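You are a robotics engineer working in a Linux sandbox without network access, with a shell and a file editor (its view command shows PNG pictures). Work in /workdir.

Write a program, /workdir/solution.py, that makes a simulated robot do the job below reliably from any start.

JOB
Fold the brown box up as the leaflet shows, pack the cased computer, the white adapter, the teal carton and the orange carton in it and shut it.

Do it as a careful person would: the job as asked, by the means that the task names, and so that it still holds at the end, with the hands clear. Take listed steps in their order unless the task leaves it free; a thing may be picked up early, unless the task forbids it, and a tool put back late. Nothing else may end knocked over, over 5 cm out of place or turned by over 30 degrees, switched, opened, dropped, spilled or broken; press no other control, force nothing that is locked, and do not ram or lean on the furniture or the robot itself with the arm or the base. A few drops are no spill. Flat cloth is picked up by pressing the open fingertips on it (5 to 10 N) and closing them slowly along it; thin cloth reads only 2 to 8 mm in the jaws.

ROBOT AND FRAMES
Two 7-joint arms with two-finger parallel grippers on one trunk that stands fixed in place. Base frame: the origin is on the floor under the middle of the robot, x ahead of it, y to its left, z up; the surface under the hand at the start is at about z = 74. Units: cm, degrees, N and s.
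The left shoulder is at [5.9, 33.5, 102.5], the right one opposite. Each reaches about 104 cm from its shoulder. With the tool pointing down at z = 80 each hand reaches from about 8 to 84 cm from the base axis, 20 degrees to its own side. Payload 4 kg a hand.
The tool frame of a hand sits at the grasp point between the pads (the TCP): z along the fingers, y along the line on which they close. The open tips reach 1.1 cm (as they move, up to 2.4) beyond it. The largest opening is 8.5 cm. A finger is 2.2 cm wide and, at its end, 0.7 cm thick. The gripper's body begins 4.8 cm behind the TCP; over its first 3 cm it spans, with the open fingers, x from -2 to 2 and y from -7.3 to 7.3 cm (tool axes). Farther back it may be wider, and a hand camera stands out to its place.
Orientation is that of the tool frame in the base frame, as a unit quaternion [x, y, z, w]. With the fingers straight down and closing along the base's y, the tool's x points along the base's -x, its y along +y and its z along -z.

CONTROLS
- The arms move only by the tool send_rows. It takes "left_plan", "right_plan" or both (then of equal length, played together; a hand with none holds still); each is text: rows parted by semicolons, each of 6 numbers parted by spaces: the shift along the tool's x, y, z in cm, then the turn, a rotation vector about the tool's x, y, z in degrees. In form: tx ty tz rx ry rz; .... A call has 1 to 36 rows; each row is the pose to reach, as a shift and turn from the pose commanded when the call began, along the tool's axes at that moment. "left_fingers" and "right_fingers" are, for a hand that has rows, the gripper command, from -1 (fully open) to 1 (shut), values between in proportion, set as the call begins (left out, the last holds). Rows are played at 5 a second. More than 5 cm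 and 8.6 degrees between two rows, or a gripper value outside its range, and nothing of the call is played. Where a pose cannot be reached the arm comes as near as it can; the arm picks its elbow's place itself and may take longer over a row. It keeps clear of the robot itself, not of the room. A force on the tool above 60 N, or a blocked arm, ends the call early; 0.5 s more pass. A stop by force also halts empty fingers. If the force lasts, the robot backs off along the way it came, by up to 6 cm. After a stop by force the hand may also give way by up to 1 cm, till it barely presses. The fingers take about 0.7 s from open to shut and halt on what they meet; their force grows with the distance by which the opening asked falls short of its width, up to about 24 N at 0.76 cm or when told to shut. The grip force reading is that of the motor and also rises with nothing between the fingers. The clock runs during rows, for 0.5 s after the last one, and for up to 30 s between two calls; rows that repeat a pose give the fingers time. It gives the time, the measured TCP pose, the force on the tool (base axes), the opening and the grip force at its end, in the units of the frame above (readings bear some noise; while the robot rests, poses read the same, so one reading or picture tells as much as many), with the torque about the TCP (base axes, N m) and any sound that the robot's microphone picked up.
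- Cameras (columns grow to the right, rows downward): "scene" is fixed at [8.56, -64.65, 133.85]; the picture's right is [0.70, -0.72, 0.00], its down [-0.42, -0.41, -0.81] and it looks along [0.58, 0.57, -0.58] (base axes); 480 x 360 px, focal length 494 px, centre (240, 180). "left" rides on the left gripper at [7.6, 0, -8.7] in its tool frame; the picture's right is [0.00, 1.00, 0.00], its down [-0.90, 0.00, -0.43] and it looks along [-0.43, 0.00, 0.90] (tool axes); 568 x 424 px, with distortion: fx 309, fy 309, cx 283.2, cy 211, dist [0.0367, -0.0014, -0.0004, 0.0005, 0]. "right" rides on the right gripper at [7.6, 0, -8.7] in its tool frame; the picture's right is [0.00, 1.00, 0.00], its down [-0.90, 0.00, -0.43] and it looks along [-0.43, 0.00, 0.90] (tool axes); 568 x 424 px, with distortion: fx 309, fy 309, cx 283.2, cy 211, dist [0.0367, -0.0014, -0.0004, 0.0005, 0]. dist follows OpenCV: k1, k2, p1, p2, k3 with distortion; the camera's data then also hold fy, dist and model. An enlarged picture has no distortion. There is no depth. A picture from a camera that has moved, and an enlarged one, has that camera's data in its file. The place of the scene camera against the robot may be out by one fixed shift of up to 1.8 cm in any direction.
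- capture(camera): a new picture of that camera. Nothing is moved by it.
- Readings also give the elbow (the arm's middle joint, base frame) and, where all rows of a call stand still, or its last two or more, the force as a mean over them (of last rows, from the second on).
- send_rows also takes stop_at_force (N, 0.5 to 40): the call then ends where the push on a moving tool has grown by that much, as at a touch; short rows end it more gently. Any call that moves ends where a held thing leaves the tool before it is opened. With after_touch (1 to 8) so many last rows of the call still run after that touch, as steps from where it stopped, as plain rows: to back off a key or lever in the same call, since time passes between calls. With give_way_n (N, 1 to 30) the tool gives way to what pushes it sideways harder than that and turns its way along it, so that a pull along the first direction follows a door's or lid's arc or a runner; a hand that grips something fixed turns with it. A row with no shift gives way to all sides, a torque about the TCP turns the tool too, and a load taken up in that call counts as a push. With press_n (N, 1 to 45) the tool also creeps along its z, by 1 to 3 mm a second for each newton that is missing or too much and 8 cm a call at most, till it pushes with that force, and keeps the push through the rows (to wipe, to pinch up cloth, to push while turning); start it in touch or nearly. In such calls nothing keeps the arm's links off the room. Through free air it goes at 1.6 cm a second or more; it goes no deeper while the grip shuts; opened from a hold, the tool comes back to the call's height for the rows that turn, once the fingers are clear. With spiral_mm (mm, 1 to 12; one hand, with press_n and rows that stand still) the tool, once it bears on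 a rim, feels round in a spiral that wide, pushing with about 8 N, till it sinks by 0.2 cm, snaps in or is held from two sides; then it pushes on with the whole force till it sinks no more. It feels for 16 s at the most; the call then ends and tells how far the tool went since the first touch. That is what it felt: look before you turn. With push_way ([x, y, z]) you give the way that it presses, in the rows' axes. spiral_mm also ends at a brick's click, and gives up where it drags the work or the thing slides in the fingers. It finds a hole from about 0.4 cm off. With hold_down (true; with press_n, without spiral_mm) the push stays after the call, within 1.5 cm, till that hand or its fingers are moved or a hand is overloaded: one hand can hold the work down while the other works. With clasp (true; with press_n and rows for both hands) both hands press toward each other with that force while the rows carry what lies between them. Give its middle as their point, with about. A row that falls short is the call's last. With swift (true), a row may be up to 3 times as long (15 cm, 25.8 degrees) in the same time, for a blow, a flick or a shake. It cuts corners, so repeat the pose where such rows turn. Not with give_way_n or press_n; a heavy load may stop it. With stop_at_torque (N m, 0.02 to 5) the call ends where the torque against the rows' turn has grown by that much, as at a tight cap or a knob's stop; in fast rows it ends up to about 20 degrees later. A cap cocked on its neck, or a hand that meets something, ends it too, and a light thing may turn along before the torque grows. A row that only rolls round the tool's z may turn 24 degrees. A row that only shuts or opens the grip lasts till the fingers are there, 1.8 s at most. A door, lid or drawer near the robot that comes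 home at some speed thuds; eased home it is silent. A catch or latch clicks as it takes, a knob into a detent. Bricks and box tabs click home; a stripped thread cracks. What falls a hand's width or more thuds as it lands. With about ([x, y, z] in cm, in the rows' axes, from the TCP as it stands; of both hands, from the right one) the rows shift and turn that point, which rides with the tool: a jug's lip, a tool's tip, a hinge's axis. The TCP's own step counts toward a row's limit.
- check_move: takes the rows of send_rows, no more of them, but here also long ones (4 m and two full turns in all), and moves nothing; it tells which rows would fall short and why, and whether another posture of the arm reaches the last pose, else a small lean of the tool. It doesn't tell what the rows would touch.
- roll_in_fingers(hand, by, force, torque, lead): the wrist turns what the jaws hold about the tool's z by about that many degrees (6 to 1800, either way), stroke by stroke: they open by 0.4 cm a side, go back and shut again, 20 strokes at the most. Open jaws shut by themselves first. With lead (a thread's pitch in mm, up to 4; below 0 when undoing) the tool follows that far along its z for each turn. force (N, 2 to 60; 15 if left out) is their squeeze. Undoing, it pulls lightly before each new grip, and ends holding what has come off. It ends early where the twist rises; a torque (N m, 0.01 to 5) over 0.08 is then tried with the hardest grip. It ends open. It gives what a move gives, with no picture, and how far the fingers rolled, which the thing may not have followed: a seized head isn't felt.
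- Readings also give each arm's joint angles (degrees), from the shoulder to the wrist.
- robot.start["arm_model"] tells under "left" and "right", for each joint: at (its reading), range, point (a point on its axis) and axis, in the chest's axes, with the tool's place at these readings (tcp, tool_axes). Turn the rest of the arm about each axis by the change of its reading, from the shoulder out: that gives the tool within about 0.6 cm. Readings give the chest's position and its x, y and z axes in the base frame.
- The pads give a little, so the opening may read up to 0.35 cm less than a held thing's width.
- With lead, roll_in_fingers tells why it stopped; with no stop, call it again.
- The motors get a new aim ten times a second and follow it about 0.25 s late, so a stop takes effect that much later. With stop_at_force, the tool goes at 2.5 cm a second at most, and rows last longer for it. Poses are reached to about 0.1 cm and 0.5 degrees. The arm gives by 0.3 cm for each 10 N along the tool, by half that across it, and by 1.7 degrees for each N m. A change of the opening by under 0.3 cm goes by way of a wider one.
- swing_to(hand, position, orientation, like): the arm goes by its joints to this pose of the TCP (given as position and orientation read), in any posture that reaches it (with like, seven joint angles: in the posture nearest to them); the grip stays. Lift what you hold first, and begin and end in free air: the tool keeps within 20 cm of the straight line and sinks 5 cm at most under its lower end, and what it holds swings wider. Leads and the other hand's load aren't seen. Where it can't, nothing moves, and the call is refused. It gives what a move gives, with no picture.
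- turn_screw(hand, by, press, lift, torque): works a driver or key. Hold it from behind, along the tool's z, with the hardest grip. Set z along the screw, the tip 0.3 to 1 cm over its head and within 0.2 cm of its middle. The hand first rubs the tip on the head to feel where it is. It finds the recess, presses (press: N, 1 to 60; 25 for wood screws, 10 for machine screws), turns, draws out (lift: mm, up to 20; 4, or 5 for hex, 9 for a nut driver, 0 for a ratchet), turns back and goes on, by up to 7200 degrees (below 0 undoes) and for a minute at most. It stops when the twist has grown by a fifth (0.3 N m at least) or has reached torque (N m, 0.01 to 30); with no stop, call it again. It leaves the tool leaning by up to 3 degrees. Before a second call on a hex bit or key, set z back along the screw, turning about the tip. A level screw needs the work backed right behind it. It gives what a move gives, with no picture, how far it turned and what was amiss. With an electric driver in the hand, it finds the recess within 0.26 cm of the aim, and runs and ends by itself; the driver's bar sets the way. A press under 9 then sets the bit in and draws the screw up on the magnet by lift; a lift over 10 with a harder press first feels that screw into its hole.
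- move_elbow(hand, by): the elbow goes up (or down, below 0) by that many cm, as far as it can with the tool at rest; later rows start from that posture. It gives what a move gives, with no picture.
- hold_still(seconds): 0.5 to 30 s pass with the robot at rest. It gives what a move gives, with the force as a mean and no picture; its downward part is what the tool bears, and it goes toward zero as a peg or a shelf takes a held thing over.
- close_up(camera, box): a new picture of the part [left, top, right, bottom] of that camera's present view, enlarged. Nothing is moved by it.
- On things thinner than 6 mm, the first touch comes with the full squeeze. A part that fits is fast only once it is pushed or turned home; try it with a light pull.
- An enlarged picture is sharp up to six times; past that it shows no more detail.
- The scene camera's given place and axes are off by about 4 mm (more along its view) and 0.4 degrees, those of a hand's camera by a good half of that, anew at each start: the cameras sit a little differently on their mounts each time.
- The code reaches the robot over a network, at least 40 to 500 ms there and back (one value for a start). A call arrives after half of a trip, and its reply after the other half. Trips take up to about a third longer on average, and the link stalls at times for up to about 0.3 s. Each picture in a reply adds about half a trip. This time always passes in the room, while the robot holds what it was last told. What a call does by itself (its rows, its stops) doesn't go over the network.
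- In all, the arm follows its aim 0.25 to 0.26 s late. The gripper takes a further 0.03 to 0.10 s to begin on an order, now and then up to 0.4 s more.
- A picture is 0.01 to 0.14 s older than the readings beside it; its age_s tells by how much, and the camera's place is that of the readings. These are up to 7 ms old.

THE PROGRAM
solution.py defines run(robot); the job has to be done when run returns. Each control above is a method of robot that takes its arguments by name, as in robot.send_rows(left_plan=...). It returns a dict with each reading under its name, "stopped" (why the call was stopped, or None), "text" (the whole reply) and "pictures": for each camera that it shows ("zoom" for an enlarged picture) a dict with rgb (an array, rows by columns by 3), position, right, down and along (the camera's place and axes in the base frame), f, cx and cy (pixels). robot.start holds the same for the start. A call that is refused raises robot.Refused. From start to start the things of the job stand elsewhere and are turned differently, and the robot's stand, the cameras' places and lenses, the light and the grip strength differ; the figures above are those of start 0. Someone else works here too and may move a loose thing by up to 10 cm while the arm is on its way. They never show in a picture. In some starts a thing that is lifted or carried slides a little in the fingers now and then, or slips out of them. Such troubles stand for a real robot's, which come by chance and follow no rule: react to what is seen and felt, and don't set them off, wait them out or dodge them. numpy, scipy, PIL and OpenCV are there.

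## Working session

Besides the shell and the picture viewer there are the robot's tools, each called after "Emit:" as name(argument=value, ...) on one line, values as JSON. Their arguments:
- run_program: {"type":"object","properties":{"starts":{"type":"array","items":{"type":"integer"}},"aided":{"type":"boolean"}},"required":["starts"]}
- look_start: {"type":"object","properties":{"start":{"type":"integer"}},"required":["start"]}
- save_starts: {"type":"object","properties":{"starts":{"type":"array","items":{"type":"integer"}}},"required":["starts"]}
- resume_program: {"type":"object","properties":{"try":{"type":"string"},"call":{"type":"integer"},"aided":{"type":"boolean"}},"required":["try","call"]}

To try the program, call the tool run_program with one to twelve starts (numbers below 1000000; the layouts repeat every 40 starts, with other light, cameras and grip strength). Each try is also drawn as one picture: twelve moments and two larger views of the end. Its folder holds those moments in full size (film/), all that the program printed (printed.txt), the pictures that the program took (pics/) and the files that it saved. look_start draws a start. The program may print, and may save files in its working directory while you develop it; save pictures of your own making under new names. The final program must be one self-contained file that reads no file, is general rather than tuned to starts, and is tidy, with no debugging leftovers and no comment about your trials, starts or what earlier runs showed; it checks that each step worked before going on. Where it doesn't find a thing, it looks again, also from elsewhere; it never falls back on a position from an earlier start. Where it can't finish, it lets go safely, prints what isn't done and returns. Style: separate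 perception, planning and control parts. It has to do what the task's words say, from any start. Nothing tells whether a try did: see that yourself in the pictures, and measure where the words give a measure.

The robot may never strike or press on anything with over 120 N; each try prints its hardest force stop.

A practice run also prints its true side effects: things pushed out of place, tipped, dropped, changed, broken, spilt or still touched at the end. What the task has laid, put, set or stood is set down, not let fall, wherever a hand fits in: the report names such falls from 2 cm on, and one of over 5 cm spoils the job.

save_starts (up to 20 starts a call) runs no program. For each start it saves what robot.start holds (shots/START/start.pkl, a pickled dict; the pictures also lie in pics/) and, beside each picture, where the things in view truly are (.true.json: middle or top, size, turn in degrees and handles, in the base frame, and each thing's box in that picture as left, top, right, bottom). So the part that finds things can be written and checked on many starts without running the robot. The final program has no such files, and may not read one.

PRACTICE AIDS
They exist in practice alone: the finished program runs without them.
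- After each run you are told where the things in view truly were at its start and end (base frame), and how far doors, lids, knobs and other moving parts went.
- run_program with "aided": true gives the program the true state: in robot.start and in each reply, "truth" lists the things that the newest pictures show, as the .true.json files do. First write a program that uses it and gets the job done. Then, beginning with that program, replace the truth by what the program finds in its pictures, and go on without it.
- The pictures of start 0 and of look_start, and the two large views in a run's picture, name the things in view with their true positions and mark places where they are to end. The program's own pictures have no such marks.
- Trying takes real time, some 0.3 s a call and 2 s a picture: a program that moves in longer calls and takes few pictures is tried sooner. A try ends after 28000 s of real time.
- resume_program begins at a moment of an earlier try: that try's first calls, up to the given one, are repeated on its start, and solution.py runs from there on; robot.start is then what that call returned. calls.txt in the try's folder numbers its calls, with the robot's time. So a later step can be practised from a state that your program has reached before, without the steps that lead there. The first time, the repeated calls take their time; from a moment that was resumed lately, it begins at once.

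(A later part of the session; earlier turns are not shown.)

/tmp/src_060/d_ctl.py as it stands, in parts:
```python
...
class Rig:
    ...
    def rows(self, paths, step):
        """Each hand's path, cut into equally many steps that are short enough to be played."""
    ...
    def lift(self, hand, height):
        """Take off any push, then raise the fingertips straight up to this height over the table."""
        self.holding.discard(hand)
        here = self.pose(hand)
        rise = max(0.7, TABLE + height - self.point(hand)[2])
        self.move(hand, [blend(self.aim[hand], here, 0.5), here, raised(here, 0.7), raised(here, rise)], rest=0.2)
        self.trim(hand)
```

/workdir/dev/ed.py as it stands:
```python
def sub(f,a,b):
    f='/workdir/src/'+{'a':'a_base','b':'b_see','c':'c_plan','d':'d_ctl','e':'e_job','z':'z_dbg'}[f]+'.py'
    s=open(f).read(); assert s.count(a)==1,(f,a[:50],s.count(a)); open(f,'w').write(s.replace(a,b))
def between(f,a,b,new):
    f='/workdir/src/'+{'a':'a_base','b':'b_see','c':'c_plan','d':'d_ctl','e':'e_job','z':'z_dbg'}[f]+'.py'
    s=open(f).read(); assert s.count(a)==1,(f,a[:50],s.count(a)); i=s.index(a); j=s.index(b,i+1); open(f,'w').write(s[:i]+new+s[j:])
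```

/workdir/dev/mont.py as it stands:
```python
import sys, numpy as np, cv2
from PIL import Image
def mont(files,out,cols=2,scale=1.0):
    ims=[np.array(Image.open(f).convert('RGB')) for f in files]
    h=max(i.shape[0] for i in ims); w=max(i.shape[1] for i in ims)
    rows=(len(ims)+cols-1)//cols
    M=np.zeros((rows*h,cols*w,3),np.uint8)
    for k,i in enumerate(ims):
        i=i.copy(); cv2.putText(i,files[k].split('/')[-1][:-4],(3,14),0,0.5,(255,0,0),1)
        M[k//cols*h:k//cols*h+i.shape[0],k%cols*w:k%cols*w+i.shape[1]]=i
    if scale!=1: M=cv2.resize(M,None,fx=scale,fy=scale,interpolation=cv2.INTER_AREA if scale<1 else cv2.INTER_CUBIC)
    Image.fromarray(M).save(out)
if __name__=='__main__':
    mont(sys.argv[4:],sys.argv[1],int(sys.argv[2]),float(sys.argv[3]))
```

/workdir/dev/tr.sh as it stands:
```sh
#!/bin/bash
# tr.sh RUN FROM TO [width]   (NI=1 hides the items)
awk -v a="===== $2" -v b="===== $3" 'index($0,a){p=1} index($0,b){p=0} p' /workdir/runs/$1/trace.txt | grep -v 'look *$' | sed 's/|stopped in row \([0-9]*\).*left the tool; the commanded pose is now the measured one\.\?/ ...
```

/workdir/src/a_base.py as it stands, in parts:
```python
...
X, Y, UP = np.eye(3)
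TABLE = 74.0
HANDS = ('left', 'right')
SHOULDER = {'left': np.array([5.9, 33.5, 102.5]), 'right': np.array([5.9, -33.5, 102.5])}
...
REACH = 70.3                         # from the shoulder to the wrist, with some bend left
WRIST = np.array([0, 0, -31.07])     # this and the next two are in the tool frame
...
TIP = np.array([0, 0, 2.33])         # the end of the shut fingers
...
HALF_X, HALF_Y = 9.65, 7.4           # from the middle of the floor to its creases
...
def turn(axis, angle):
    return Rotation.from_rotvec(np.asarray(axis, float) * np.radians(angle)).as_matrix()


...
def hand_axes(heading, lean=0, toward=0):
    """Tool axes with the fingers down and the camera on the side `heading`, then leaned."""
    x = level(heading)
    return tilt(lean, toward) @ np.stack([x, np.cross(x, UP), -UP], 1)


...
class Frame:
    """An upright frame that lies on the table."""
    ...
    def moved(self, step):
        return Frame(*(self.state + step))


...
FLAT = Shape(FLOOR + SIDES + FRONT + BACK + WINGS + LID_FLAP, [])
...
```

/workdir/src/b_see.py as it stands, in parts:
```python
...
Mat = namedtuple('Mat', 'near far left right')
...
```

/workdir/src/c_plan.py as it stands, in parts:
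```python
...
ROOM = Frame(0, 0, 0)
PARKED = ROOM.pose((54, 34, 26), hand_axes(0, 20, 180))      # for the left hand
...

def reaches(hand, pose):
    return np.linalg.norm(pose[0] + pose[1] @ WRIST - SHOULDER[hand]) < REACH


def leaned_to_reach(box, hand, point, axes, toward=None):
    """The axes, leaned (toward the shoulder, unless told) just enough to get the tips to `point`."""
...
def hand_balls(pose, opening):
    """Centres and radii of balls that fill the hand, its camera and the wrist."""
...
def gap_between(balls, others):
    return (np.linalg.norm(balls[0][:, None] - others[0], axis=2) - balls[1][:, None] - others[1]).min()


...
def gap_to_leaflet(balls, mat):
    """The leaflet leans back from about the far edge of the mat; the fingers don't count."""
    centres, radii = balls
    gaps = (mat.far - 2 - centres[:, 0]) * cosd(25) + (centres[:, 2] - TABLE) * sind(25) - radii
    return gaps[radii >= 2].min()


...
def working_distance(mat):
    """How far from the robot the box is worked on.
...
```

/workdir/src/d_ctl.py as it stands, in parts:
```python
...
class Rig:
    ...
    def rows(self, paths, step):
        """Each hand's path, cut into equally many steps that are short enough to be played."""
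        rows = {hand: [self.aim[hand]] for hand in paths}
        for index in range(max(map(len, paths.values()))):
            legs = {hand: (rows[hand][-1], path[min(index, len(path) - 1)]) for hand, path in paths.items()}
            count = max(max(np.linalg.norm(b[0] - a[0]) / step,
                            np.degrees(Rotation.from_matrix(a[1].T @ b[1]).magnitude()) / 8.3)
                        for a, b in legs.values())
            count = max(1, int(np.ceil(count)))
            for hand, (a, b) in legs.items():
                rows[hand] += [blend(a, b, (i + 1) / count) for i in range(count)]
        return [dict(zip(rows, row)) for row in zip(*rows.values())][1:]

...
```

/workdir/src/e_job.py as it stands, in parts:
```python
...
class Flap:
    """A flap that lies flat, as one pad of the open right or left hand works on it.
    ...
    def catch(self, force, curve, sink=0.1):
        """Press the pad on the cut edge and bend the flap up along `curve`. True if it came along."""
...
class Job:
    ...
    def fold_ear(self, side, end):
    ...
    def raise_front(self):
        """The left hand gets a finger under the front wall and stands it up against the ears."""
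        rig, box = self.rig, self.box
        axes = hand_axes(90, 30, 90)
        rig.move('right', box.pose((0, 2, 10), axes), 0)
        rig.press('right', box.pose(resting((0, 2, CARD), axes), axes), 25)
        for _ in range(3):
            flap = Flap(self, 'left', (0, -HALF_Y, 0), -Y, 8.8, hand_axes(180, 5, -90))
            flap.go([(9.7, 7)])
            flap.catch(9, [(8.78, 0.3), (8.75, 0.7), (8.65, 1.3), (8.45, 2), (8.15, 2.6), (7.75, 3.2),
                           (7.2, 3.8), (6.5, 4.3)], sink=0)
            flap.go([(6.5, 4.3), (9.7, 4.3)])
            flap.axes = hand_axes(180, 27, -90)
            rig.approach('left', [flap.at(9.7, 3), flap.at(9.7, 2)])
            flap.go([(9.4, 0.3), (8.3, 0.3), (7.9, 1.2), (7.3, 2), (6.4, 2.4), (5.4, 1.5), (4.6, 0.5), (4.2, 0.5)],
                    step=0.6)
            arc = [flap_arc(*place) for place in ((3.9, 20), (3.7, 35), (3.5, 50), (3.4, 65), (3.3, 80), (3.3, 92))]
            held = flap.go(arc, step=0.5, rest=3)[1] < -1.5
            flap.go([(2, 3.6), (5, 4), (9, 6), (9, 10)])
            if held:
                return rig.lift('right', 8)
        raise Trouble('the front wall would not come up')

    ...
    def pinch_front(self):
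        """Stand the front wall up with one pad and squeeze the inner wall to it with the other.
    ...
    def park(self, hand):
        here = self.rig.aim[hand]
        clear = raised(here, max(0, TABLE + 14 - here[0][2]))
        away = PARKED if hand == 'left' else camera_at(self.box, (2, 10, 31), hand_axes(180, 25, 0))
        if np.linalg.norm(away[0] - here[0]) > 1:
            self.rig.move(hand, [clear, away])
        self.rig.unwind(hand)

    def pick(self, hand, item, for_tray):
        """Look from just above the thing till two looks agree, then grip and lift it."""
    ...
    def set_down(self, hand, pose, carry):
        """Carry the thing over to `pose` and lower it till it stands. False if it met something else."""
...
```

View /workdir/runs/066_start116/film.png

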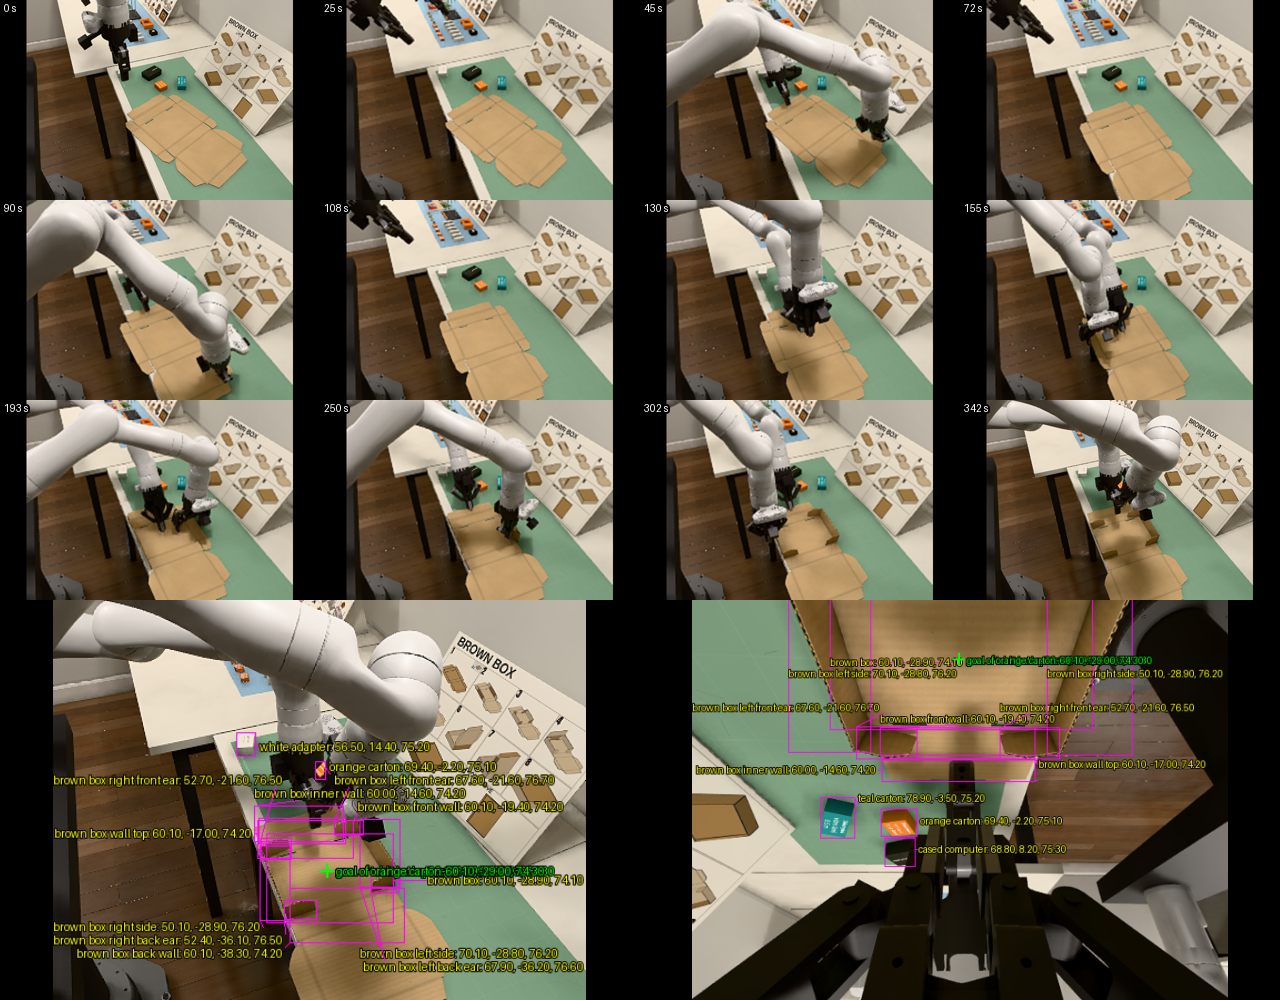

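```bash
cd /workdir; cat > /tmp/e1.py <<'EOF'
exec(open('dev/ed.py').read())
sub('e', """            flap = Flap(self, 'left', (0, -HALF_Y, 0), -Y, 8.8, hand_axes(180, 5, -90))
""", """            flap = Flap(self, 'left', (0, -HALF_Y, 0), -Y, 8.8,
                        leaned_to_reach(box, 'left', (0, -9.5, 3.5), hand_axes(180, 5, -90), 0))
""")
EOF
python3 /tmp/e1.py
cat > dev/audit.py <<'EOF'
"""Runs the steps on a perfect fake rig and reports reach and hand gaps at extreme box places."""
import glob,inspect,sys,collections
s=''.join(open(f).read() for f in sorted(glob.glob('/workdir/src/[a-e]_*.py'))); exec(s)
W=collections.defaultdict(lambda:[0,99,99])
def where():
    st=[f.function for f in inspect.stack(0)][::-1]
    st=[x for x in st if x in Job.__dict__ or x in('catch','fold_over')]
    return '.'.join(st[-2:])
class Fake(Rig):
    def __init__(s):
        s.aim={'left':PARKED,'right':ROOM.pose((50,-30,25),hand_axes(180,25,0))}; s.holding=set(); s.op=dict(left=0,right=0); s.job=None
    def pose(s,h): return s.aim[h]
    def force(s,h): return np.array([0,0,-30. if 'swing_back' in where() and s.aim[h][0][2]>TABLE+15.3 else 30.])
    def opening(s,h): return s.op[h]
    def unwind(s,h): pass
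    def look(s,h): return None
    def grip(s,h,o): s.op[h]=1.0 if o==0.3 else max(o,0.3); return s.op[h]
    def play(s,paths,openings=None,step=4.5,touch=None,carrying=False):
        s.op.update(openings or {}); w=where()
        for row in s.rows(paths,min(step*3,2)):
            s.aim.update(row)
            for h in row:
                k=W[w,h]; k[0]=max(k[0],np.linalg.norm(row[h][0]+row[h][1]@WRIST-SHOULDER[h]))
                k[1]=min(k[1],gap_between(*[hand_balls(s.aim[g],s.op[g]) for g in HANDS]))
                k[2]=min(k[2],gap_to_leaflet(hand_balls(s.aim[h],s.op[h]),s.job.mat))
        return True
go0=Flap.go
def go(s,*a,**k): go0(s,*a,**k); return s.outward*25+UP*3
Flap.go=go
card_share=lambda *a:0.0
fit_box=lambda v,b,*a,**k:b
follow_box=lambda v,b,*a,**k:b
res=collections.defaultdict(list)
for near in (39,44,49,54.3):
  mat=Mat(near,near+36,-50,33) if Mat._fields[2]=='right' else Mat(near,near+36,33,-50)
  for y,dx,dyaw in ((-30.2,1.2,2.5),(-30.2,1.2,-2.5),(-19,-1.2,0),(-25,0,0)):
    W.clear(); j=Job.__new__(Job); j.rig=Fake(); j.rig.job=j; j.mat=mat; j.box=Frame(working_distance(mat)+dx,y,180+dyaw); j.shape=FLAT; j.places={}; j.pin=None
    for st in ('fold_sides','fold_ears','raise_front','lock_front','centre_tray','fold_back','fold_wings','raise_lid','measure_front','tuck_lid','lid_is_down'):
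        try:
            if st=='centre_tray': j.rig.lift('left',14); j.park('left')
            if st=='fold_back': j.box=j.box.moved((dx,dyaw*0.6,dyaw))
            getattr(j,st)()
        except Trouble as e: print(near,y,st,e)
    for k,v in W.items():
        if v[0]>70.45 or v[1]<0.2 or v[2]<0: res[k].append(f"{near:.0f}/{y:.0f}:"+(f"R{v[0]:.1f}" if v[0]>70.45 else '')+(f"G{v[1]:.1f}" if v[1]<0.2 else '')+(f"L{v[2]:.1f}" if v[2]<0 else ''))
for k,v in res.items(): print(k,' '.join(v)[:330])
EOF
grep -n "Mat = " src/b_see.py; time python3 dev/audit.py
```

```text
12:Mat = namedtuple('Mat', 'near far left right')
('fold_ears.fold_ear', 'right') 39/-30:L-0.8 39/-30:L-0.8 54/-30:R71.0 54/-19:R71.4 54/-25:R70.7
('raise_front', 'left') 39/-30:R70.5 49/-30:R70.5 49/-30:R70.6 54/-30:R71.4 54/-30:R72.6
('raise_front.catch', 'left') 39/-30:R70.6 49/-30:R70.5 49/-30:R70.7 54/-30:R70.8 54/-30:R70.7 54/-25:R70.5
('lock_front.pinch_front', 'left') 39/-30:R70.5 39/-30:R70.5 44/-30:R70.5 44/-30:R70.5 49/-30:R70.5 54/-30:R70.6G0.2
('lock_front.seat_front', 'left') 39/-30:R70.8 39/-30:R70.9 39/-25:R71.1 44/-30:R70.9 44/-30:R70.9 49/-30:R70.8 49/-30:R70.8 49/-25:R71.0 54/-30:R70.9 54/-30:R71.0 54/-19:R71.0 54/-25:R71.0
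('', 'left') 39/-30:R71.8 39/-30:R71.9 39/-25:R72.2 44/-30:R72.0 44/-30:R72.0 49/-30:R71.8 49/-30:R71.8 49/-25:R72.2 54/-30:R71.8 54/-30:R71.8 54/-19:R72.2 54/-25:R72.1
('park', 'left') 39/-30:R71.8 39/-30:R71.9 39/-25:R72.2 44/-30:R72.0 44/-30:R72.0 49/-30:R71.8 49/-30:R71.8 49/-25:R72.2 54/-30:R71.8 54/-30:R71.8 54/-19:R72.2 54/-25:R72.1
('centre_tray', 'left') 39/-30:R71.2 39/-30:R71.2 39/-25:R71.0 44/-30:R71.2 44/-30:R71.2 49/-30:R71.1 49/-30:R71.1 49/-25:R71.0 54/-30:R70.8 54/-30:R70.8 54/-19:R70.9 54/-25:R70.9
('fold_sides.hold', 'left') 54/-30:R70.9 54/-30:R70.6
('fold_sides', 'right') 54/-30:R70.9 54/-30:R70.5
('fold_sides', 'left') 54/-30:R70.6
('fold_wings', 'right') 54/-30:R72.1
('fold_wings.fold_over', 'right') 54/-30:R70.9
real	0m22.292s
user	0m19.246s
sys	0m0.269s
```

```bash
cd /workdir; cat > /tmp/e1.py <<'EOF'
exec(open('dev/ed.py').read())
sub('c', '''def reaches(hand, pose):
    return np.linalg.norm(pose[0] + pose[1] @ WRIST - SHOULDER[hand]) < REACH
''', '''def reaches(hand, pose, reach=REACH):
    return np.linalg.norm(pose[0] + pose[1] @ WRIST - SHOULDER[hand]) < reach


def within_reach(hand, pose):
    """The pose; if it is just too far, then leaned a little about the fingertips, toward the shoulder."""
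    tip = pose[0] + pose[1] @ TIP
    axis = np.cross(SHOULDER[hand] - tip, pose[1][:, 2])
    for lean in np.arange(0, 8, 0.25):
        axes = turn(axis / np.linalg.norm(axis), lean) @ pose[1]
        if reaches(hand, (tip - axes @ TIP, axes), REACH + 0.2):
            break
    return tip - axes @ TIP, axes
''')
sub('d', '''        rows = {hand: [self.aim[hand]] for hand in paths}
''', '''        paths = {hand: [within_reach(hand, pose) for pose in path] for hand, path in paths.items()}
        rows = {hand: [self.aim[hand]] for hand in paths}
''')
EOF
python3 /tmp/e1.py; python3 dev/audit.py; for r in 066_start{95,111,103,81,84,85,86,87,88}; do echo $r $(grep -c "catch.approach" runs/$r/trace.txt) $(grep -c "out of reach" runs/$r/trace.txt) $(grep -c "pinch_front.approach" runs/$r/trace.txt) $(grep -c "pick.approach" runs/$r/trace.txt) $(grep -c "set_down.lift" runs/$r/trace.txt)  $(grep -c "measure_front" runs/$r/trace.txt) $(grep -c "fold_ear.approach" runs/$r/trace.txt) $(grep -c NONE runs/$r/trace.txt); done
```

```text
('fold_ears.fold_ear', 'right') 39/-30:L-0.8 39/-30:L-0.8 54/-30:R70.5 54/-19:R70.5
('raise_front', 'left') 39/-30:R70.5 49/-30:R70.5 49/-30:R70.5 54/-30:R70.5 54/-30:R70.5
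('lock_front.pinch_front', 'left') 39/-30:R70.5 49/-30:R70.5 54/-30:G0.2
('lock_front.seat_front', 'left') 39/-30:R70.5 39/-25:R70.5 49/-25:R70.5 54/-30:R70.5 54/-30:R70.5 54/-19:R70.5
('', 'left') 39/-30:R70.5 49/-30:R70.5 49/-25:R70.5 54/-30:R70.5 54/-30:R70.5 54/-19:R70.5 54/-25:R70.5
('park', 'left') 39/-30:R70.5 49/-30:R70.5 49/-25:R70.5 54/-19:R70.5 54/-25:R70.5
('centre_tray', 'left') 39/-30:R70.5 44/-30:R70.5 44/-30:R70.5 54/-19:R70.5 54/-25:R70.5
('fold_sides', 'left') 54/-30:R70.5
('fold_sides.hold', 'left') 54/-30:R70.5
('fold_sides', 'right') 54/-30:R70.5
('raise_front.catch', 'left') 54/-25:R70.5
066_start95 8 0 1 18 8 1 4 0
066_start111 6 0 1 16 8 1 4 0
066_start103 7 1 1 16 8 1 4 0
066_start81 7 0 1 16 7 1 4 3
066_start84 6 1 1 18 8 1 4 0
066_start85 6 0 1 18 8 1 4 3
066_start86 7 0 2 18 7 1 4 3
066_start87 6 0 1 12 5 1 4 0
066_start88 6 0 1 16 8 1 4 2
```

```bash
cd /workdir; NI=1 dev/tr.sh 066_start86 lock_front pack 130 | sed -n '22,62p'; for r in 066_start{81,85,86,88}; do grep -B1 NONE runs/$r/trace.txt | cut -c1-110; done;  grep -h "out of reach" runs/066_start{103,84}/trace.txt | cut -c1-260
```

```text
142 pinch_front.approach L [1.0 -13.6 4.2] F[0 0 -1] o4.50 rhold-0 
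143 pinch_front L [0.9 -5.6 3.8] F[1 -4 3] o4.62 rhold-0 WT63 FW87 RFE89 LFE98 LS81
144 pinch_front L [1.0 -5.3 3.1] F[0 -3 2] o4.55 rhold-0 WT77 IW15 FW91 LFE102 LS87
145 pinch_front L [0.9 -5.4 2.7] F[0 -1 2] o4.19 rhold-0 |LEFT3 WT91 LFE92 LS89
146 pinch_front L [0.9 -5.8 2.4] F[-1 -1 3] o4.19 rhold0 WT94 IW18 FW88
147 pinch_front L [0.9 -5.8 2.0 ] F[-1 0 2] o3.72 rhold-0 |LEFT3 WT98 IW27
148 pinch_front L [0.8 -5.8 2.0 ] F[0 -3 7] o3.77 rhold-0 
149 pinch_front L [0.8 -6.1 1.1] F[1 1 1] o3.30 rhold-0 |LEFT3 box[55.3,-20.9,74.2]-179t0 IW46
150 pinch_front L [0.8 -6.1 0.8] F[0 0 4] o3.32 rhold-0 LFE90
151 pinch_front L [0.8 -6.5 0.5] F[-1 -1 0] o2.74 rhold-1 IW57
152 pinch_front L [0.9 -6.7 0.6] F[-1 3 0] o2.38 rhold1 IW63 WT95
153 pinch_front L [0.9 -6.9 0.7] F[-1 5 2] o2.21 rhold0 box[55.2,-20.6,74.2]-178t0 IW71 WT90
154 pinch_front L [0.9 -7.1 0.7] F[-1 4 2] o1.71 rhold-0 IW91 WT77
155 pinch_front L [0.9 -7.1 0.7] F[-1 2 0] o1.71 rhold0 
156 pinch_front L [0.9 -7.0 0.9] F[0 1 4] o1.60 rhold-0 box[55.2,-20.9,74.2]-179t0 IW94 WT75
157 pinch_front.grip L [0.9 -7.0 0.9] F[0 1 4] o1.60 rhold0 
158 pinch_front.grip L [0.9 -7.0 0.9] F[0 0 2] o1.44 rhold-0 IW100 WT72
159 pinch_front.grip L [0.9 -6.9 0.9] F[0 1 1] o1.74 rhold0 IW90 WT78
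160 pinch_front.grip L [0.9 -7.0 1.0 ] F[1 1 1] o3.03 rhold0 IW80
161 pinch_front.grip L [0.8 -7.0 1.0 ] F[0 1 0] o5.56 rhold-0 IW65 FW83 WT66
162 pinch_front.lift L [0.8 -7.1 9.2] F[1 1 1] o5.52 rhold-1 IW56 WT56 RFE87 FW52 LFE85 LS81
163 grip R [9.7 -0.3 1.3] F[0 0 0] o3.04 RS82 RFE84
164 lift R [9.5 -0.2 8.0 ] F[0 -1 0] o3.04 
165 front_stands L [0.3 -24.0 13.8] F[0 0 0] o5.52 
166 front_stands.measure.view_box R [4.4 3.0 17.8] F[0 0 0] o0.00 
    fit_box 55.16 -21.11 180.87 moved -0.08 -0.01 -0.05 n 108/144 ERR -0.04 -0.11 -0.13
168 front_stands.park R [4.0 10.2 17.7] F[0 0 0] o0.00 
    card_share 1.00
169 clamp_side.approach R [10.3 -0.4 7.1] F[0 0 0] o3.48 
170 clamp_side R [9.5 -0.6 1.1] F[0 1 0] o3.48 
171 clamp_side.grip R [9.4 -0.7 1.2] F[0 0 0] o0.30 RS90 RFE87
172 pinch_front.approach L [0.9 -13.2 3.6] F[0 0 -1] o4.50 rhold-0 
173 pinch_front L [1.0 -6.0 4.2] F[-1 -4 1] o4.62 rhold-0 box[55.4,-21.4,74.2]180t0 WT51 IW53 FW78 RFE89 LFE94
174 pinch_front L [1.0 -5.6 3.4] F[-1 -2 -1] o4.57 rhold-1 LFE89
175 pinch_front L [1.1 -5.6 2.9] F[0 -2 2] o4.07 rhold-0 IW61 FW84 LFE93 LS84
176 pinch_front L [1.1 -5.6 2.6] F[0 -1 0] o3.77 rhold-1 |LEFT3 WT61 LFE89
177 pinch_front L [1.1 -5.9 1.9] F[1 -2 2] o3.71 rhold-1 box[55.4,-21.1,74.2]-180t0 IW68 WT64
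178 pinch_front L [1.0 -6.2 0.8] F[0 -1 0] o3.57 rhold-0 IW72 FW87 WT67 LS86
179 pinch_front L [1.0 -6.5 0.6] F[0 0 -1] o2.62 rhold0 IW94 WT62
180 pinch_front L [1.0 -6.9 0.7] F[0 0 -1] o1.68 rhold0 FW89 WT74
181 pinch_front L [1.1 -7.2 0.7] F[0 3 0] o1.37 rhold0 box[55.3,-20.8,74.2]-178t0 IW103 WT71
385 t786 fold_wings.measure.view_box lhold23 R [4.1 17.1 17.8] F[0 0 0] o0.00 
    fit_box NONE
387 t787 fold_wings.measure.view_box lhold23 R [8.2 20.2 17.7] F[0 0 0] o0.00 
    fit_box NONE
389 t789 fold_wings.measure.view_box lhold23 R [1.3 18. 17.9] F[-1 0 0] o0.00 
    fit_box NONE
394 t797 fold_wings.measure.view_box lhold21 R [4.2 17. 17.8] F[0 0 0] o0.00 
    fit_box NONE
396 t799 fold_wings.measure.view_box lhold21 R [8.1 20. 17.8] F[0 0 0] o0.00 Q[6 1 -6 135 16 21 -27] 
    fit_box NONE
398 t801 fold_wings.measure.view_box lhold21 R [1.2 18. 17.6] F[0 0 0] o0.00 
    fit_box NONE
414 t803 fold_wings.measure.view_box lhold25 R [4.4 17. 18. ] F[0 0 0] o0.00 
    fit_box NONE
416 t804 fold_wings.measure.view_box lhold25 R [8.5 20. 18. ] F[0 0 0] o0.00 
    fit_box NONE
418 t806 fold_wings.measure.view_box lhold25 R [1.2 17.9 17.8] F[-1 -1 0] o0.00 
    fit_box NONE
386 t911 fold_wings.measure.view_box lhold21 R [4.1 17. 17.8] F[0 0 0] o0.01 
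    fit_box NONE
--
429 t1018 shut.lid_is_down R [0.1 13.8 17.2] F[0 0 0] o8.50 
    fit_box NONE
420 t894 raise_lid lhold27 R [9.3 8.1 11.2] F[1 3 -12] o0.32 |right hand out of reach, approached as far as the arm can: row 22 (row 22: the arm would meet the other arm; short by 0.7 cm and 3.0 degrees) box[60.2,-5.6,74.5]177t2 comp[63.2,-7.5,75.9]-2t2 adap[5
404 t844 raise_lid lhold24 R [9.3 7.7 11.2] F[2 4 -7] o0.29 |right hand out of reach, approached as far as the arm can: row 23 (row 23: the arm would meet the other arm; short by 1.0 cm and 5.0 degrees) adap[50.2,-9.6,75.8]179t1 BW82
```

```bash
cd /workdir; ls dev pics | head -80; ls runs | head -8; find . -iname "*leaf*" | head
```

```text
dev:
a.png
audit.py
b.png
e.py
ed.py
edges.py
gr.py
last.sh
lib.py
lib0.py
m0.png
m1.png
m2.png
m3.png
mk.sh
mkset.py
mont.py
mx.sh
pic.py
reg.py
run.py
st.py
tr.sh
util.py
x.py
x1.py
x2.py
x_old.py

pics:
003_start0
004_start27
005_start27
006_start11
006_start27
006_start30
007_start11
007_start27
```

```bash
cd /workdir; ls runs | head -12; ls runs/001*/pics runs/002*/pics 2>/dev/null| head -40; ls runs/*/pics/*zoom*.png | head
```

```text
003_start0
004_start27
005_start27
006_start11
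006_start27
006_start30
007_start11
007_start27
007_start30
008_start27
008_start30
009_start27
runs/003_start0/pics/001_zoom.png
runs/003_start0/pics/002_zoom.png
runs/003_start0/pics/003_zoom.png
runs/003_start0/pics/004_zoom.png
runs/003_start0/pics/005_zoom.png
runs/003_start0/pics/006_zoom.png
runs/003_start0/pics/007_zoom.png
runs/003_start0/pics/008_zoom.png
runs/003_start0/pics/009_zoom.png
runs/003_start0/pics/010_zoom.png
```

```bash
cd /workdir; ls runs/003_start0/pics/*.png | wc -l; python3 dev/mont.py /tmp/leaf.png 4 0.6 $(ls runs/003_start0/pics/*zoom*.png | head -12)
```

```text
13
```

View /tmp/leaf.png

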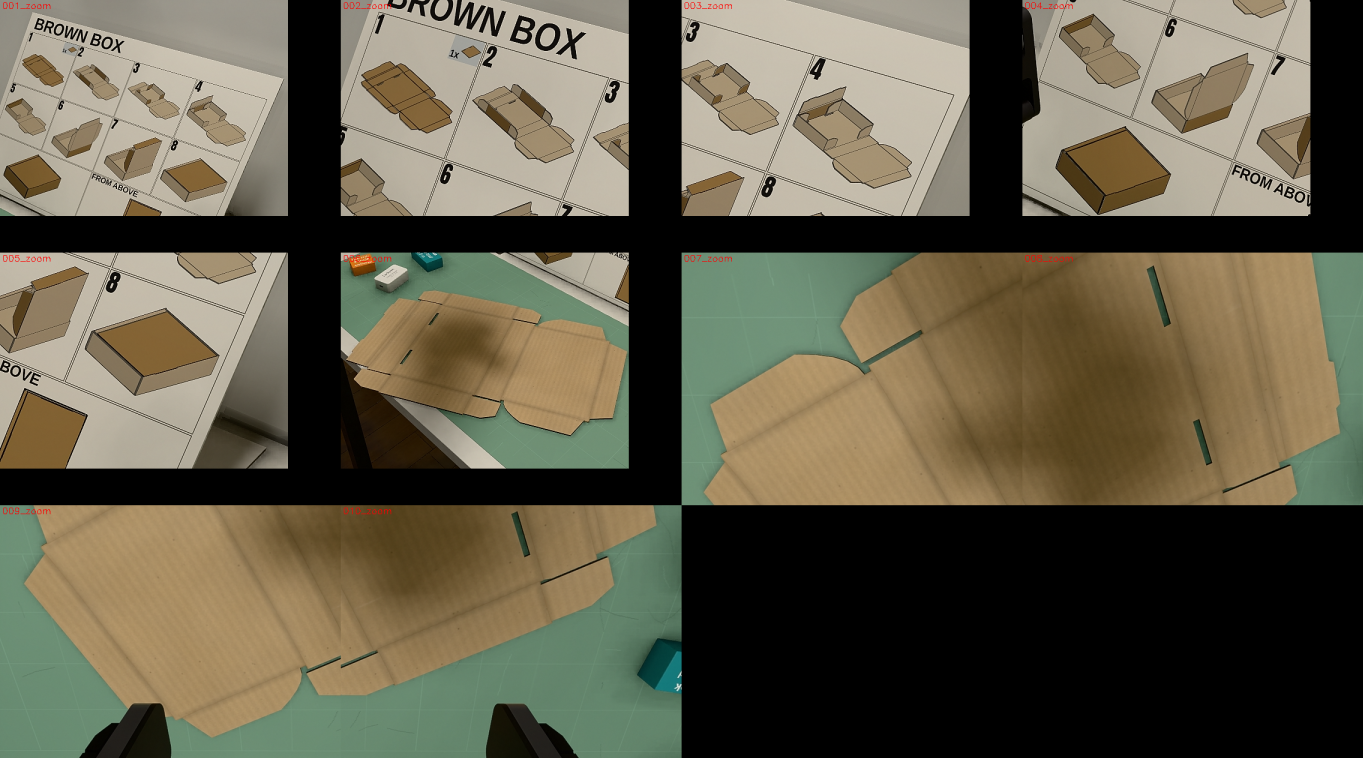

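```bash
cd /workdir; cp -r src dev/src_066; grep -h "folding_place" runs/06[0-6]*/trace.txt | sort -u | awk '{$1=""; print}' | sort -k2 -n | cut -c1-70 | head -30; NI=1 dev/tr.sh 066_start81 centre_tray zzz 140 | grep -v "catch\|card_share\|press\|fold_over" | cut -c1-140 | head -90
```

```text
 [ 49.5 -20. 180. ] [ 44. 80.5 33. -49. ]
 [ 50. -17. 180.] [ 44.5 80.5 38. -44. ]
 [ 50. -17.5 180. ] [ 44.5 80.5 38. -44.5]
 [ 50. -20. 180.] [ 44.5 80. 33. -48.5]
 [ 50. -20. 180.] [ 44.5 80.5 28. -54.5]
 [ 50. -20. 180.] [ 44.5 80.5 33. -49.5]
 [ 50. -20. 180.] [ 44.5 80.5 33.5 -48.5]
 [ 50. -23.4 180. ] [ 44.5 80.5 28.5 -54. ]
 [ 50. -27. 180.] [ 44.5 80. 18.5 -63.5]
 [ 53.5 -20. 180. ] [ 38.5 75. 33. -49.5]
 [ 54. -20. 180.] [ 39. 75. 33.5 -48.5]
 [ 54. -20.9 180. ] [ 39. 75. 23.5 -59. ]
 [ 54. -26.7 180. ] [ 39. 75. 18.5 -64. ]
 [ 54.5 -17. 180. ] [ 39.5 75.5 38.5 -44. ]
 [ 54.5 -20. 180. ] [ 39.5 75. 33. -48.5]
 [ 54.5 -20. 180. ] [ 39.5 75.5 28. -53.5]
 [ 54.5 -20. 180. ] [ 39.5 76. 24. -59. ]
 [ 54.5 -20. 180. ] [ 49. 85. 23.5 -59. ]
 [ 54.5 -20. 180. ] [ 49. 85.5 18. -64.5]
 [ 54.5 -21.2 180. ] [ 39.5 75.5 23.5 -59. ]
 [ 55. -27. 180.] [ 49.5 85.5 23. -59.5]
 [ 55. -27.5 180. ] [ 49.5 85. 18. -64. ]
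 [ 59.5 -23.8 180. ] [ 54. 90.5 18. -64. ]
 [ 60. -17.5 180. ] [ 54.5 90. 38.5 -44.5]
 [ 60. -17.5 180. ] [ 54.5 90.5 38. -44.5]
 [ 60. -23.7 180. ] [ 54.5 90. 18.5 -63.5]
 [ 60. -27.8 180. ] [ 54.5 90. 18.5 -63.5]
 [ 60. -27.8 180. ] [ 54.5 90.5 18.5 -64. ]
 [ 60. -27.9 180. ] [ 54.5 90.5 18.5 -64.5]
===== centre_tray [-39  16 -47 102  18  48 -14] [ 17  17   8 115   4  24 -13]
307 centre_tray.park R [4.6 10.1 18.0 ] F[1 0 0] o8.50 
308 centre_tray.approach L [1.4 -7.2 6.2] F[0 0 0] o2.48 
309 centre_tray L [1.0 -7.2 2.6] F[0 0 0] o2.48 
310 centre_tray.grip L [1.0 -7.2 2.6] F[0 1 0] o0.96 
311 centre_tray L [1.0 -6.9 2.5] F[0 0 2] o0.96 box[60.1,-5.2]-180t0
312 centre_tray.grip L [1.1 -6.9 2.5] F[0 0 1] o2.56 
313 centre_tray.lift L [1.2 -6.4 10.0 ] F[-1 0 0] o2.56 
314 centre_tray L [-0.1 -20.4 13.7] F[0 -1 0] o2.56 
315 centre_tray.measure.view_box R [4.6 9.0 17.9] F[0 -1 0] o0.01 
    fit_box 59.99 -5.22 180.30 moved -0.01 -0.22 0.30 n 186/272 ERR -0.11 -0.02 0.30
===== fold_back [-20  44 -50  91  28  45 -34] [ 38  22  14 107  12  30 -35]
317 fold_back.hold_tray.hold L [-3.7 0.6 10.2] F[0 0 0] o0.01 
323 fold_back.measure.view_box lhold22 R [4.7 12.1 18.0 ] F[0 0 0] o0.01 
    fit_box 59.98 -5.29 180.27 moved -0.01 -0.07 -0.03 n 155/269 ERR -0.12 -0.09 0.27
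325 fold_back.grip_lid_flap lhold22 R [0.1 25.2 6.5] F[-1 0 0] o8.50 
332 fold_back.grip_lid_flap lhold22 R [-0.1 20.5 13.1] F[1 5 3] o8.50 LID38 BW1
333 fold_back.grip_lid_flap lhold22 R [-0.0 20.2 13.1] F[1 2 0] o5.04 LID33 BW12
334 fold_back.grip_lid_flap.grip lhold22 R [-0.1 20.3 13.2] F[0 1 0] o0.27 LF-2 LID38 BW15
335 fold_back.swing_back_wall lhold23 R [-0.1 20.4 13.2] F[-1 0 0] o0.27 LF-6
336 fold_back.swing_back_wall lhold22 R [-0.1 20.5 13.3] F[-1 0 0] o0.27 LID33 BW19
337 fold_back.swing_back_wall lhold22 R [-0.0 20.5 13.4] F[-2 -1 -2] o0.27 LID30 BW22
338 fold_back.swing_back_wall lhold23 R [-0.0 20.6 13.5] F[-2 -2 -2] o0.27 
339 fold_back.swing_back_wall lhold22 R [0.0 20.6 13.5] F[-2 -3 -5] o0.27 LID26 BW25
340 fold_back.swing_back_wall lhold22 R [-0.1 3.9 18.8] F[-5 1 -4] o0.27 LF-3 LBE89 LID21 BW84
341 fold_back.swing_back_wall lhold22 R [-0.0 25.4 1.6] F[-2 -3 1] o0.30 LF88 LID0 LBE83 BW0
342 fold_back.lift L [-3.4 0.5 10.0 ] F[0 0 1] o0.01 box[60.1,-5.6,74.2]-180t0
343 fold_back.hold L [-0.0 15.0 9.9] F[0 -1 0] o0.01 
351 fold_back.grip lhold25 R [0.0 25.6 1.4] F[0 0 0] o5.02 LF52
352 fold_back.lift lhold26 R [-0.0 25.6 8.1] F[0 0 0] o5.02 
===== fold_wings [  22   69  -29   59   -2   37 -118] [ 1 43 -2 82  2 55 -4]
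353 fold_wings.measure.view_box lhold25 R [4.1 16.9 17.4] F[0 0 1] o0.01 
    fit_box 60.00 -5.32 180.12 moved 0.02 -0.04 -0.15 n 79/159 ERR -0.10 0.28 0.12
355 fold_wings lhold25 R [-11.3 22.2 7.9] F[0 0 0] o8.50 
366 fold_wings.measure.view_box lhold26 R [4.3 17.1 17.8] F[0 0 0] o0.00 
    fit_box 60.12 -5.32 179.51 moved 0.12 0.00 -0.62 n 28/120 ERR -0.08 0.48 1.51
368 fold_wings lhold26 R [11.6 22.2 8.0 ] F[1 0 0] o8.50 
385 fold_wings.measure.view_box lhold23 R [4.1 17.1 17.8] F[0 0 0] o0.00 
    fit_box NONE
387 fold_wings.measure.view_box lhold23 R [8.2 20.2 17.7] F[0 0 0] o0.00 
    fit_box NONE
389 fold_wings.measure.view_box lhold23 R [1.3 18.0 17.9] F[-1 0 0] o0.00 
    fit_box NONE
===== raise_lid [  21   69  -29   58   -2   36 -118] [ 18  21   5 108   9  27 -21]
391 raise_lid.approach lhold23 R [9.0 23.6 6.0 ] F[0 0 0] o5.58 
392 raise_lid lhold22 R [9.1 18.5 1.1] F[0 0 1] o5.58 
393 raise_lid.grip lhold24 R [8.7 18.5 1.3] F[-4 -1 1] o0.34 box[60.4,-5.6]-180t0 RW90
394 raise_lid.lift L [-0.7 15.1 10.4] F[0 1 0] o0.01
395 raise_lid.hold_tray.hold L [-3.7 0.8 9.6] F[0 0 -1] o0.01 
402 raise_lid lhold26 R [9.0 6.8 11.3] F[1 2 -10] o0.29 box[60.2,-5.5,74.4]178t1 LBE89 BW85 LID4 RBE89
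403 raise_lid lhold25 R [9.0 6.8 11.2] F[1 3 -11] o0.29 
404 raise_lid lhold23 R [9.0 14.5 8.7] F[-3 -7 -10] o0.28 box[60.3,-5.9,74.2]179t0 LBE85 LID-6 BW50 RBE86
405 raise_lid.grip lhold22 R [9.1 14.5 8.8] F[0 0 -1] o3.49 LID0 BW41
406 raise_lid lhold22 R [9.1 14.8 15.7] F[0 0 0] o3.49 
407 raise_lid lhold23 R [15.0 27.1 16.0 ] F[0 1 0] o0.00 
408 raise_lid.lift L [-3.5 1.0 10.0 ] F[0 1 0] o0.01 
===== shut [  7  64 -35  52  -2  63 -96] [-32  30  -9 105 -30  64  41]
409 shut.measure_front L [4.3 -8.0 13.8] F[0 0 0] o8.47 
    follow_box 60.30 -5.87 179.69 moved 0.18 -0.55 0.18 n 53/129 ERR -0.00 0.03 -0.31
411 approach L [0.2 -9.5 6.1] F[0 0 0] o0.00 
412  L [-0.0 -9.4 2.9] F[-1 -1 0] o0.00 
413  L [-0.1 -8.2 2.9] F[0 0 0] o0.00 
414 approach R [-0.1 21.9 5.6] F[-1 0 0] o8.49 
415  R [-0.1 3.5 4.7] F[1 2 1] o8.49 box[60.3,-5.5]179t0 LID61 BW91 LBE90 RBE90
416 approach L [-0.3 -8.4 9.5] F[0 0 0] o0.00 
417  L [0.2 -7.4 8.4] F[-1 -1 1] o0.00 R [0.0 3.2 4.3] F[0 0 0] o8.49 LF64 LID70 BW87
418  L [0.1 -7.2 7.7] F[1 -2 1] o0.00 R [0.0 3.3 4.3] F[0 1 0] o8.49 LID75 BW84
419  L [-0.1 -6.8 7.6] F[-1 -3 1] o0.00 R [0.0 3.4 4.4] F[0 3 -1] o8.49 box[60.4,-5.8]179t0 LF76
420  L [-0.1 -6.3 7.4] F[1 -7 3] o0.00 R [-0.0 3.4 4.3] F[0 5 -2] o8.49 LF91
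421  L [-0.1 -6.3 7.4] F[0 -6 3] o0.00 R [-0.0 3.4 4.3] F[1 6 -1] o8.49 
422  L [-0.1 -6.4 6.5] F[-1 -9 3] o0.00 R [-0.1 3.3 4.0 ] F[1 8 1] o8.50 LF101 LID77
423  L [0.1 -6.6 5.5] F[-2 -8 2] o0.00 R [-0.1 3.2 3.7] F[0 9 -1] o8.50 LID80
424  L [0.1 -6.8 4.8] F[1 -10 2] o0.00 R [-0.0 3.1 3.5] F[0 10 -1] o8.50 LF105 LID83
425  R [-0.0 3.1 3.4] F[2 11 2] o8.50
426  L [0.3 -10.0 7.6] F[1 0 0] o0.00 box[60.2,-4.9]-180t0 LF90
427  L [0.5 -19.4 15.9] F[0 0 1] o0.00 
428  R [0.1 3.0 2.7] F[1 -1 3] o8.48 LID92 BW87 LF87
429  R [0.0 3.2 2.4] F[0 -1 3] o8.48 LID95 LF84
430  R [0.2 22.5 4.9] F[0 0 0] o8.48 
431 shut.lid_is_down R [0.1 13.6 17.2] F[0 0 0] o8.48 
    fit_box 59.94 -4.75 180.03 moved -0.35 1.12 0.35 n 108/192 ERR -0.26 0.15 0.03
433 let_go.release.grip R [-0.1 14.7 17.2] F[0 0 0] o8.48 
434 let_go.release.grip L [0.0 -18.2 15.8] F[0 0 0] o1.46 
435 let_go.<lambda>.lift R [-0.4 15.0 20.0 ] F[0 0 0] o8.48 
436 let_go.<lambda>.lift L [-0.3 -18.3 19.8] F[0 1 0] o1.46 
```

```bash
cd /workdir; sed -n '/^def search_box/,/^def card_share/p' src/b_see.py
```

```text
def search_box(views, shape, last=None):
    """Where the box roughly lies, anywhere in the views; it can't have turned far since `last`."""
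    plan = Plan((15, 110), (-85, 55), CARD, 0.7)
    votes = 0
    for view in views:
        tone = plan.picture(view)[0]
        light, red, _ = shades(tone)
        votes = votes + has_colour(tone, BROWN) * 1.0 - ((red < 0.03) & (light > 0.4))
    best = (0.5, None)
    for yaw in range(0, 360, 3) if last is None else last.yaw + np.arange(-45, 46, 3):
        inside = plan.stencil(shape.solids, yaw, 33)
        around = (cv2.dilate(inside, np.ones((7, 7))) - inside) * (1 - plan.stencil(shape.unsure, yaw, 33))
        score = correlate(np.sign(votes), inside - around) / inside.sum()
        if score.max() > best[0]:
            best = (score.max(), Frame(*plan.points.reshape(-1, 3)[score.argmax(), :2], yaw))
    return best[1]


def outline(view, frame, shape):
    """Points of the box's outline in this view (box frame), and their outward ways in the picture."""
    covered = np.zeros(view.tone.shape[:2], np.float32)
    points, normals = [], []
    for index, solid in enumerate(shape.solids + shape.unsure):
        pixels = view.project(frame.world(solid))
        hull = cv2.convexHull(pixels.astype(np.float32), returnPoints=False)[:, 0]
        cv2.fillConvexPoly(covered, np.int32(np.round(pixels[hull] * 16)), 1, shift=4)
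        if index >= len(shape.solids):
            continue
        for a, b in zip(hull, np.roll(hull, -1)):
            count = int(np.linalg.norm(solid[b] - solid[a]) / 0.4)
            along = pixels[b] - pixels[a]
            for share in (np.arange(count) + 0.5) / max(count, 1):
                points.append(solid[a] + share * (solid[b] - solid[a]))
                normals.append(np.array([along[1], -along[0]]) / (np.linalg.norm(along) + 1e-9))
    points, normals = np.array(points), np.array(normals)
    pixels = view.project(frame.world(points))
    beyond = pixels[:, None] + normals[:, None] * np.array([2.0, 4.0, 6.0])[:, None]
    free = (sample(covered, beyond).max(1) < 0.5) & view.shows(pixels, 7)
    return points[free], normals[free]


def card_edges(view, frame, shape, window):
    """Where card gives way to mat or table, within `window` pixels of the expected outline."""
    points, normals = outline(view, frame, shape)
    if not len(points):
        return Edges(view, points, normals, normals, 0)
    gap = 7                                               # half pixels to either side of an edge
    steps = np.arange(-2 * window - gap, 2 * window + gap + 1) / 2
    pixels = view.project(frame.world(points))
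    light, red, blue = shades(sample(view.tone, pixels[:, None] + normals[:, None] * steps[:, None]))
    warmth = 2 * red - blue
    inner, outer = warmth[:, :-2 * gap], warmth[:, 2 * gap:]
    fits = (inner > 0.17) & (outer < 0.08) & (light[:, 2 * gap:] > 0.25) & (light[:, :-2 * gap] > 0.2)
    middle = (inner + outer) / 2
    before, after = warmth[:, gap:-gap] - middle, warmth[:, gap + 1:1 - gap] - middle
    place = steps[gap:-gap] + 0.5 * before / np.maximum(before - after, 1e-6)
    slack = np.where(fits & (before >= 0) & (after < 0), np.abs(place), np.inf)
    found = np.isfinite(slack.min(1))
    shift = place[np.arange(len(points)), slack.argmin(1)]
    return Edges(view, points[found], normals[found], (pixels + normals * shift[:, None])[found], len(points))


def edge_errors(edges, frame, mount=None):
    return ((edges.view.project(frame.world(edges.points), mount) - edges.pixels) * edges.normals).sum(1)


def edge_support(views, frame, shape):
    """The share of the expected outline at which the views show an edge of the card."""
    found = [card_edges(view, frame, shape, 3) for view in views]
    close = sum((np.abs(edge_errors(edges, frame)) < 1.5).sum() for edges in found if len(edges.points))
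    return close / max(100, sum(edges.expected for edges in found))


def fit_box(views, frame, shape, pin=None, calibrate=False):
    """The box frame that lays the shape's outline on the views, or None if they don't show it.

    `pin` is a point of the box that a finger holds down, and so has hardly moved.
    With `calibrate`, the mounting errors of the cameras are worked out along with the frame.
    """
    anchor, firmness = ((0, 0, 0), 0.3) if pin is None else (pin, 12)
    anchored = frame.world(anchor)
    cameras = list(dict.fromkeys(view.camera for view in views)) if calibrate else []
    mounts = np.array([camera.mount for camera in cameras]).reshape(-1, 6)
    spread = np.array([0.15, 0.15, 0.25, 0.2, 0.2, 0.2])
    for window in (14, 8, 4, 3):
        found = [card_edges(view, frame, shape, window) for view in views]
        if sum(len(edges.points) for edges in found) < 25:
            return None

        def errors(values):
            tried = dict(zip(cameras, values[3:].reshape(-1, 6)))
            moved = frame.moved(values[:3])
            misses = np.concatenate([edge_errors(edges, moved, tried.get(edges.view.camera)) for edges in found])
            damped = misses / (1 + (5 * misses / window) ** 2) ** 0.45
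            return np.r_[damped, firmness * (moved.world(anchor) - anchored), 0.1 * values[2],
                         1.5 * (values[3:].reshape(-1, 6) / spread).ravel()]

        values = least_squares(errors, np.r_[0, 0, 0, mounts.ravel()], max_nfev=25).x
        frame, mounts = frame.moved(values[:3]), values[3:].reshape(-1, 6)
        for camera, mount in zip(cameras, mounts):
            camera.mount = mount
    return frame if edge_support(views, frame, shape) > 0.2 else None


def follow_box(view, last, shape):
    """The frame that fits the view best, for a box that may have slid by a few cm since `last`."""
    slides = ((0, 0), (0, -1.5), (0, 1.5), (0, -3), (0, 3), (-1.5, 0), (1.5, 0))
    fits = [fit_box([view], last.moved((*slide, 0)), shape) for slide in slides]
    return max(filter(None, fits), key=lambda frame: edge_support([view], frame, shape), default=None)


def card_share(view, frame, points):
```

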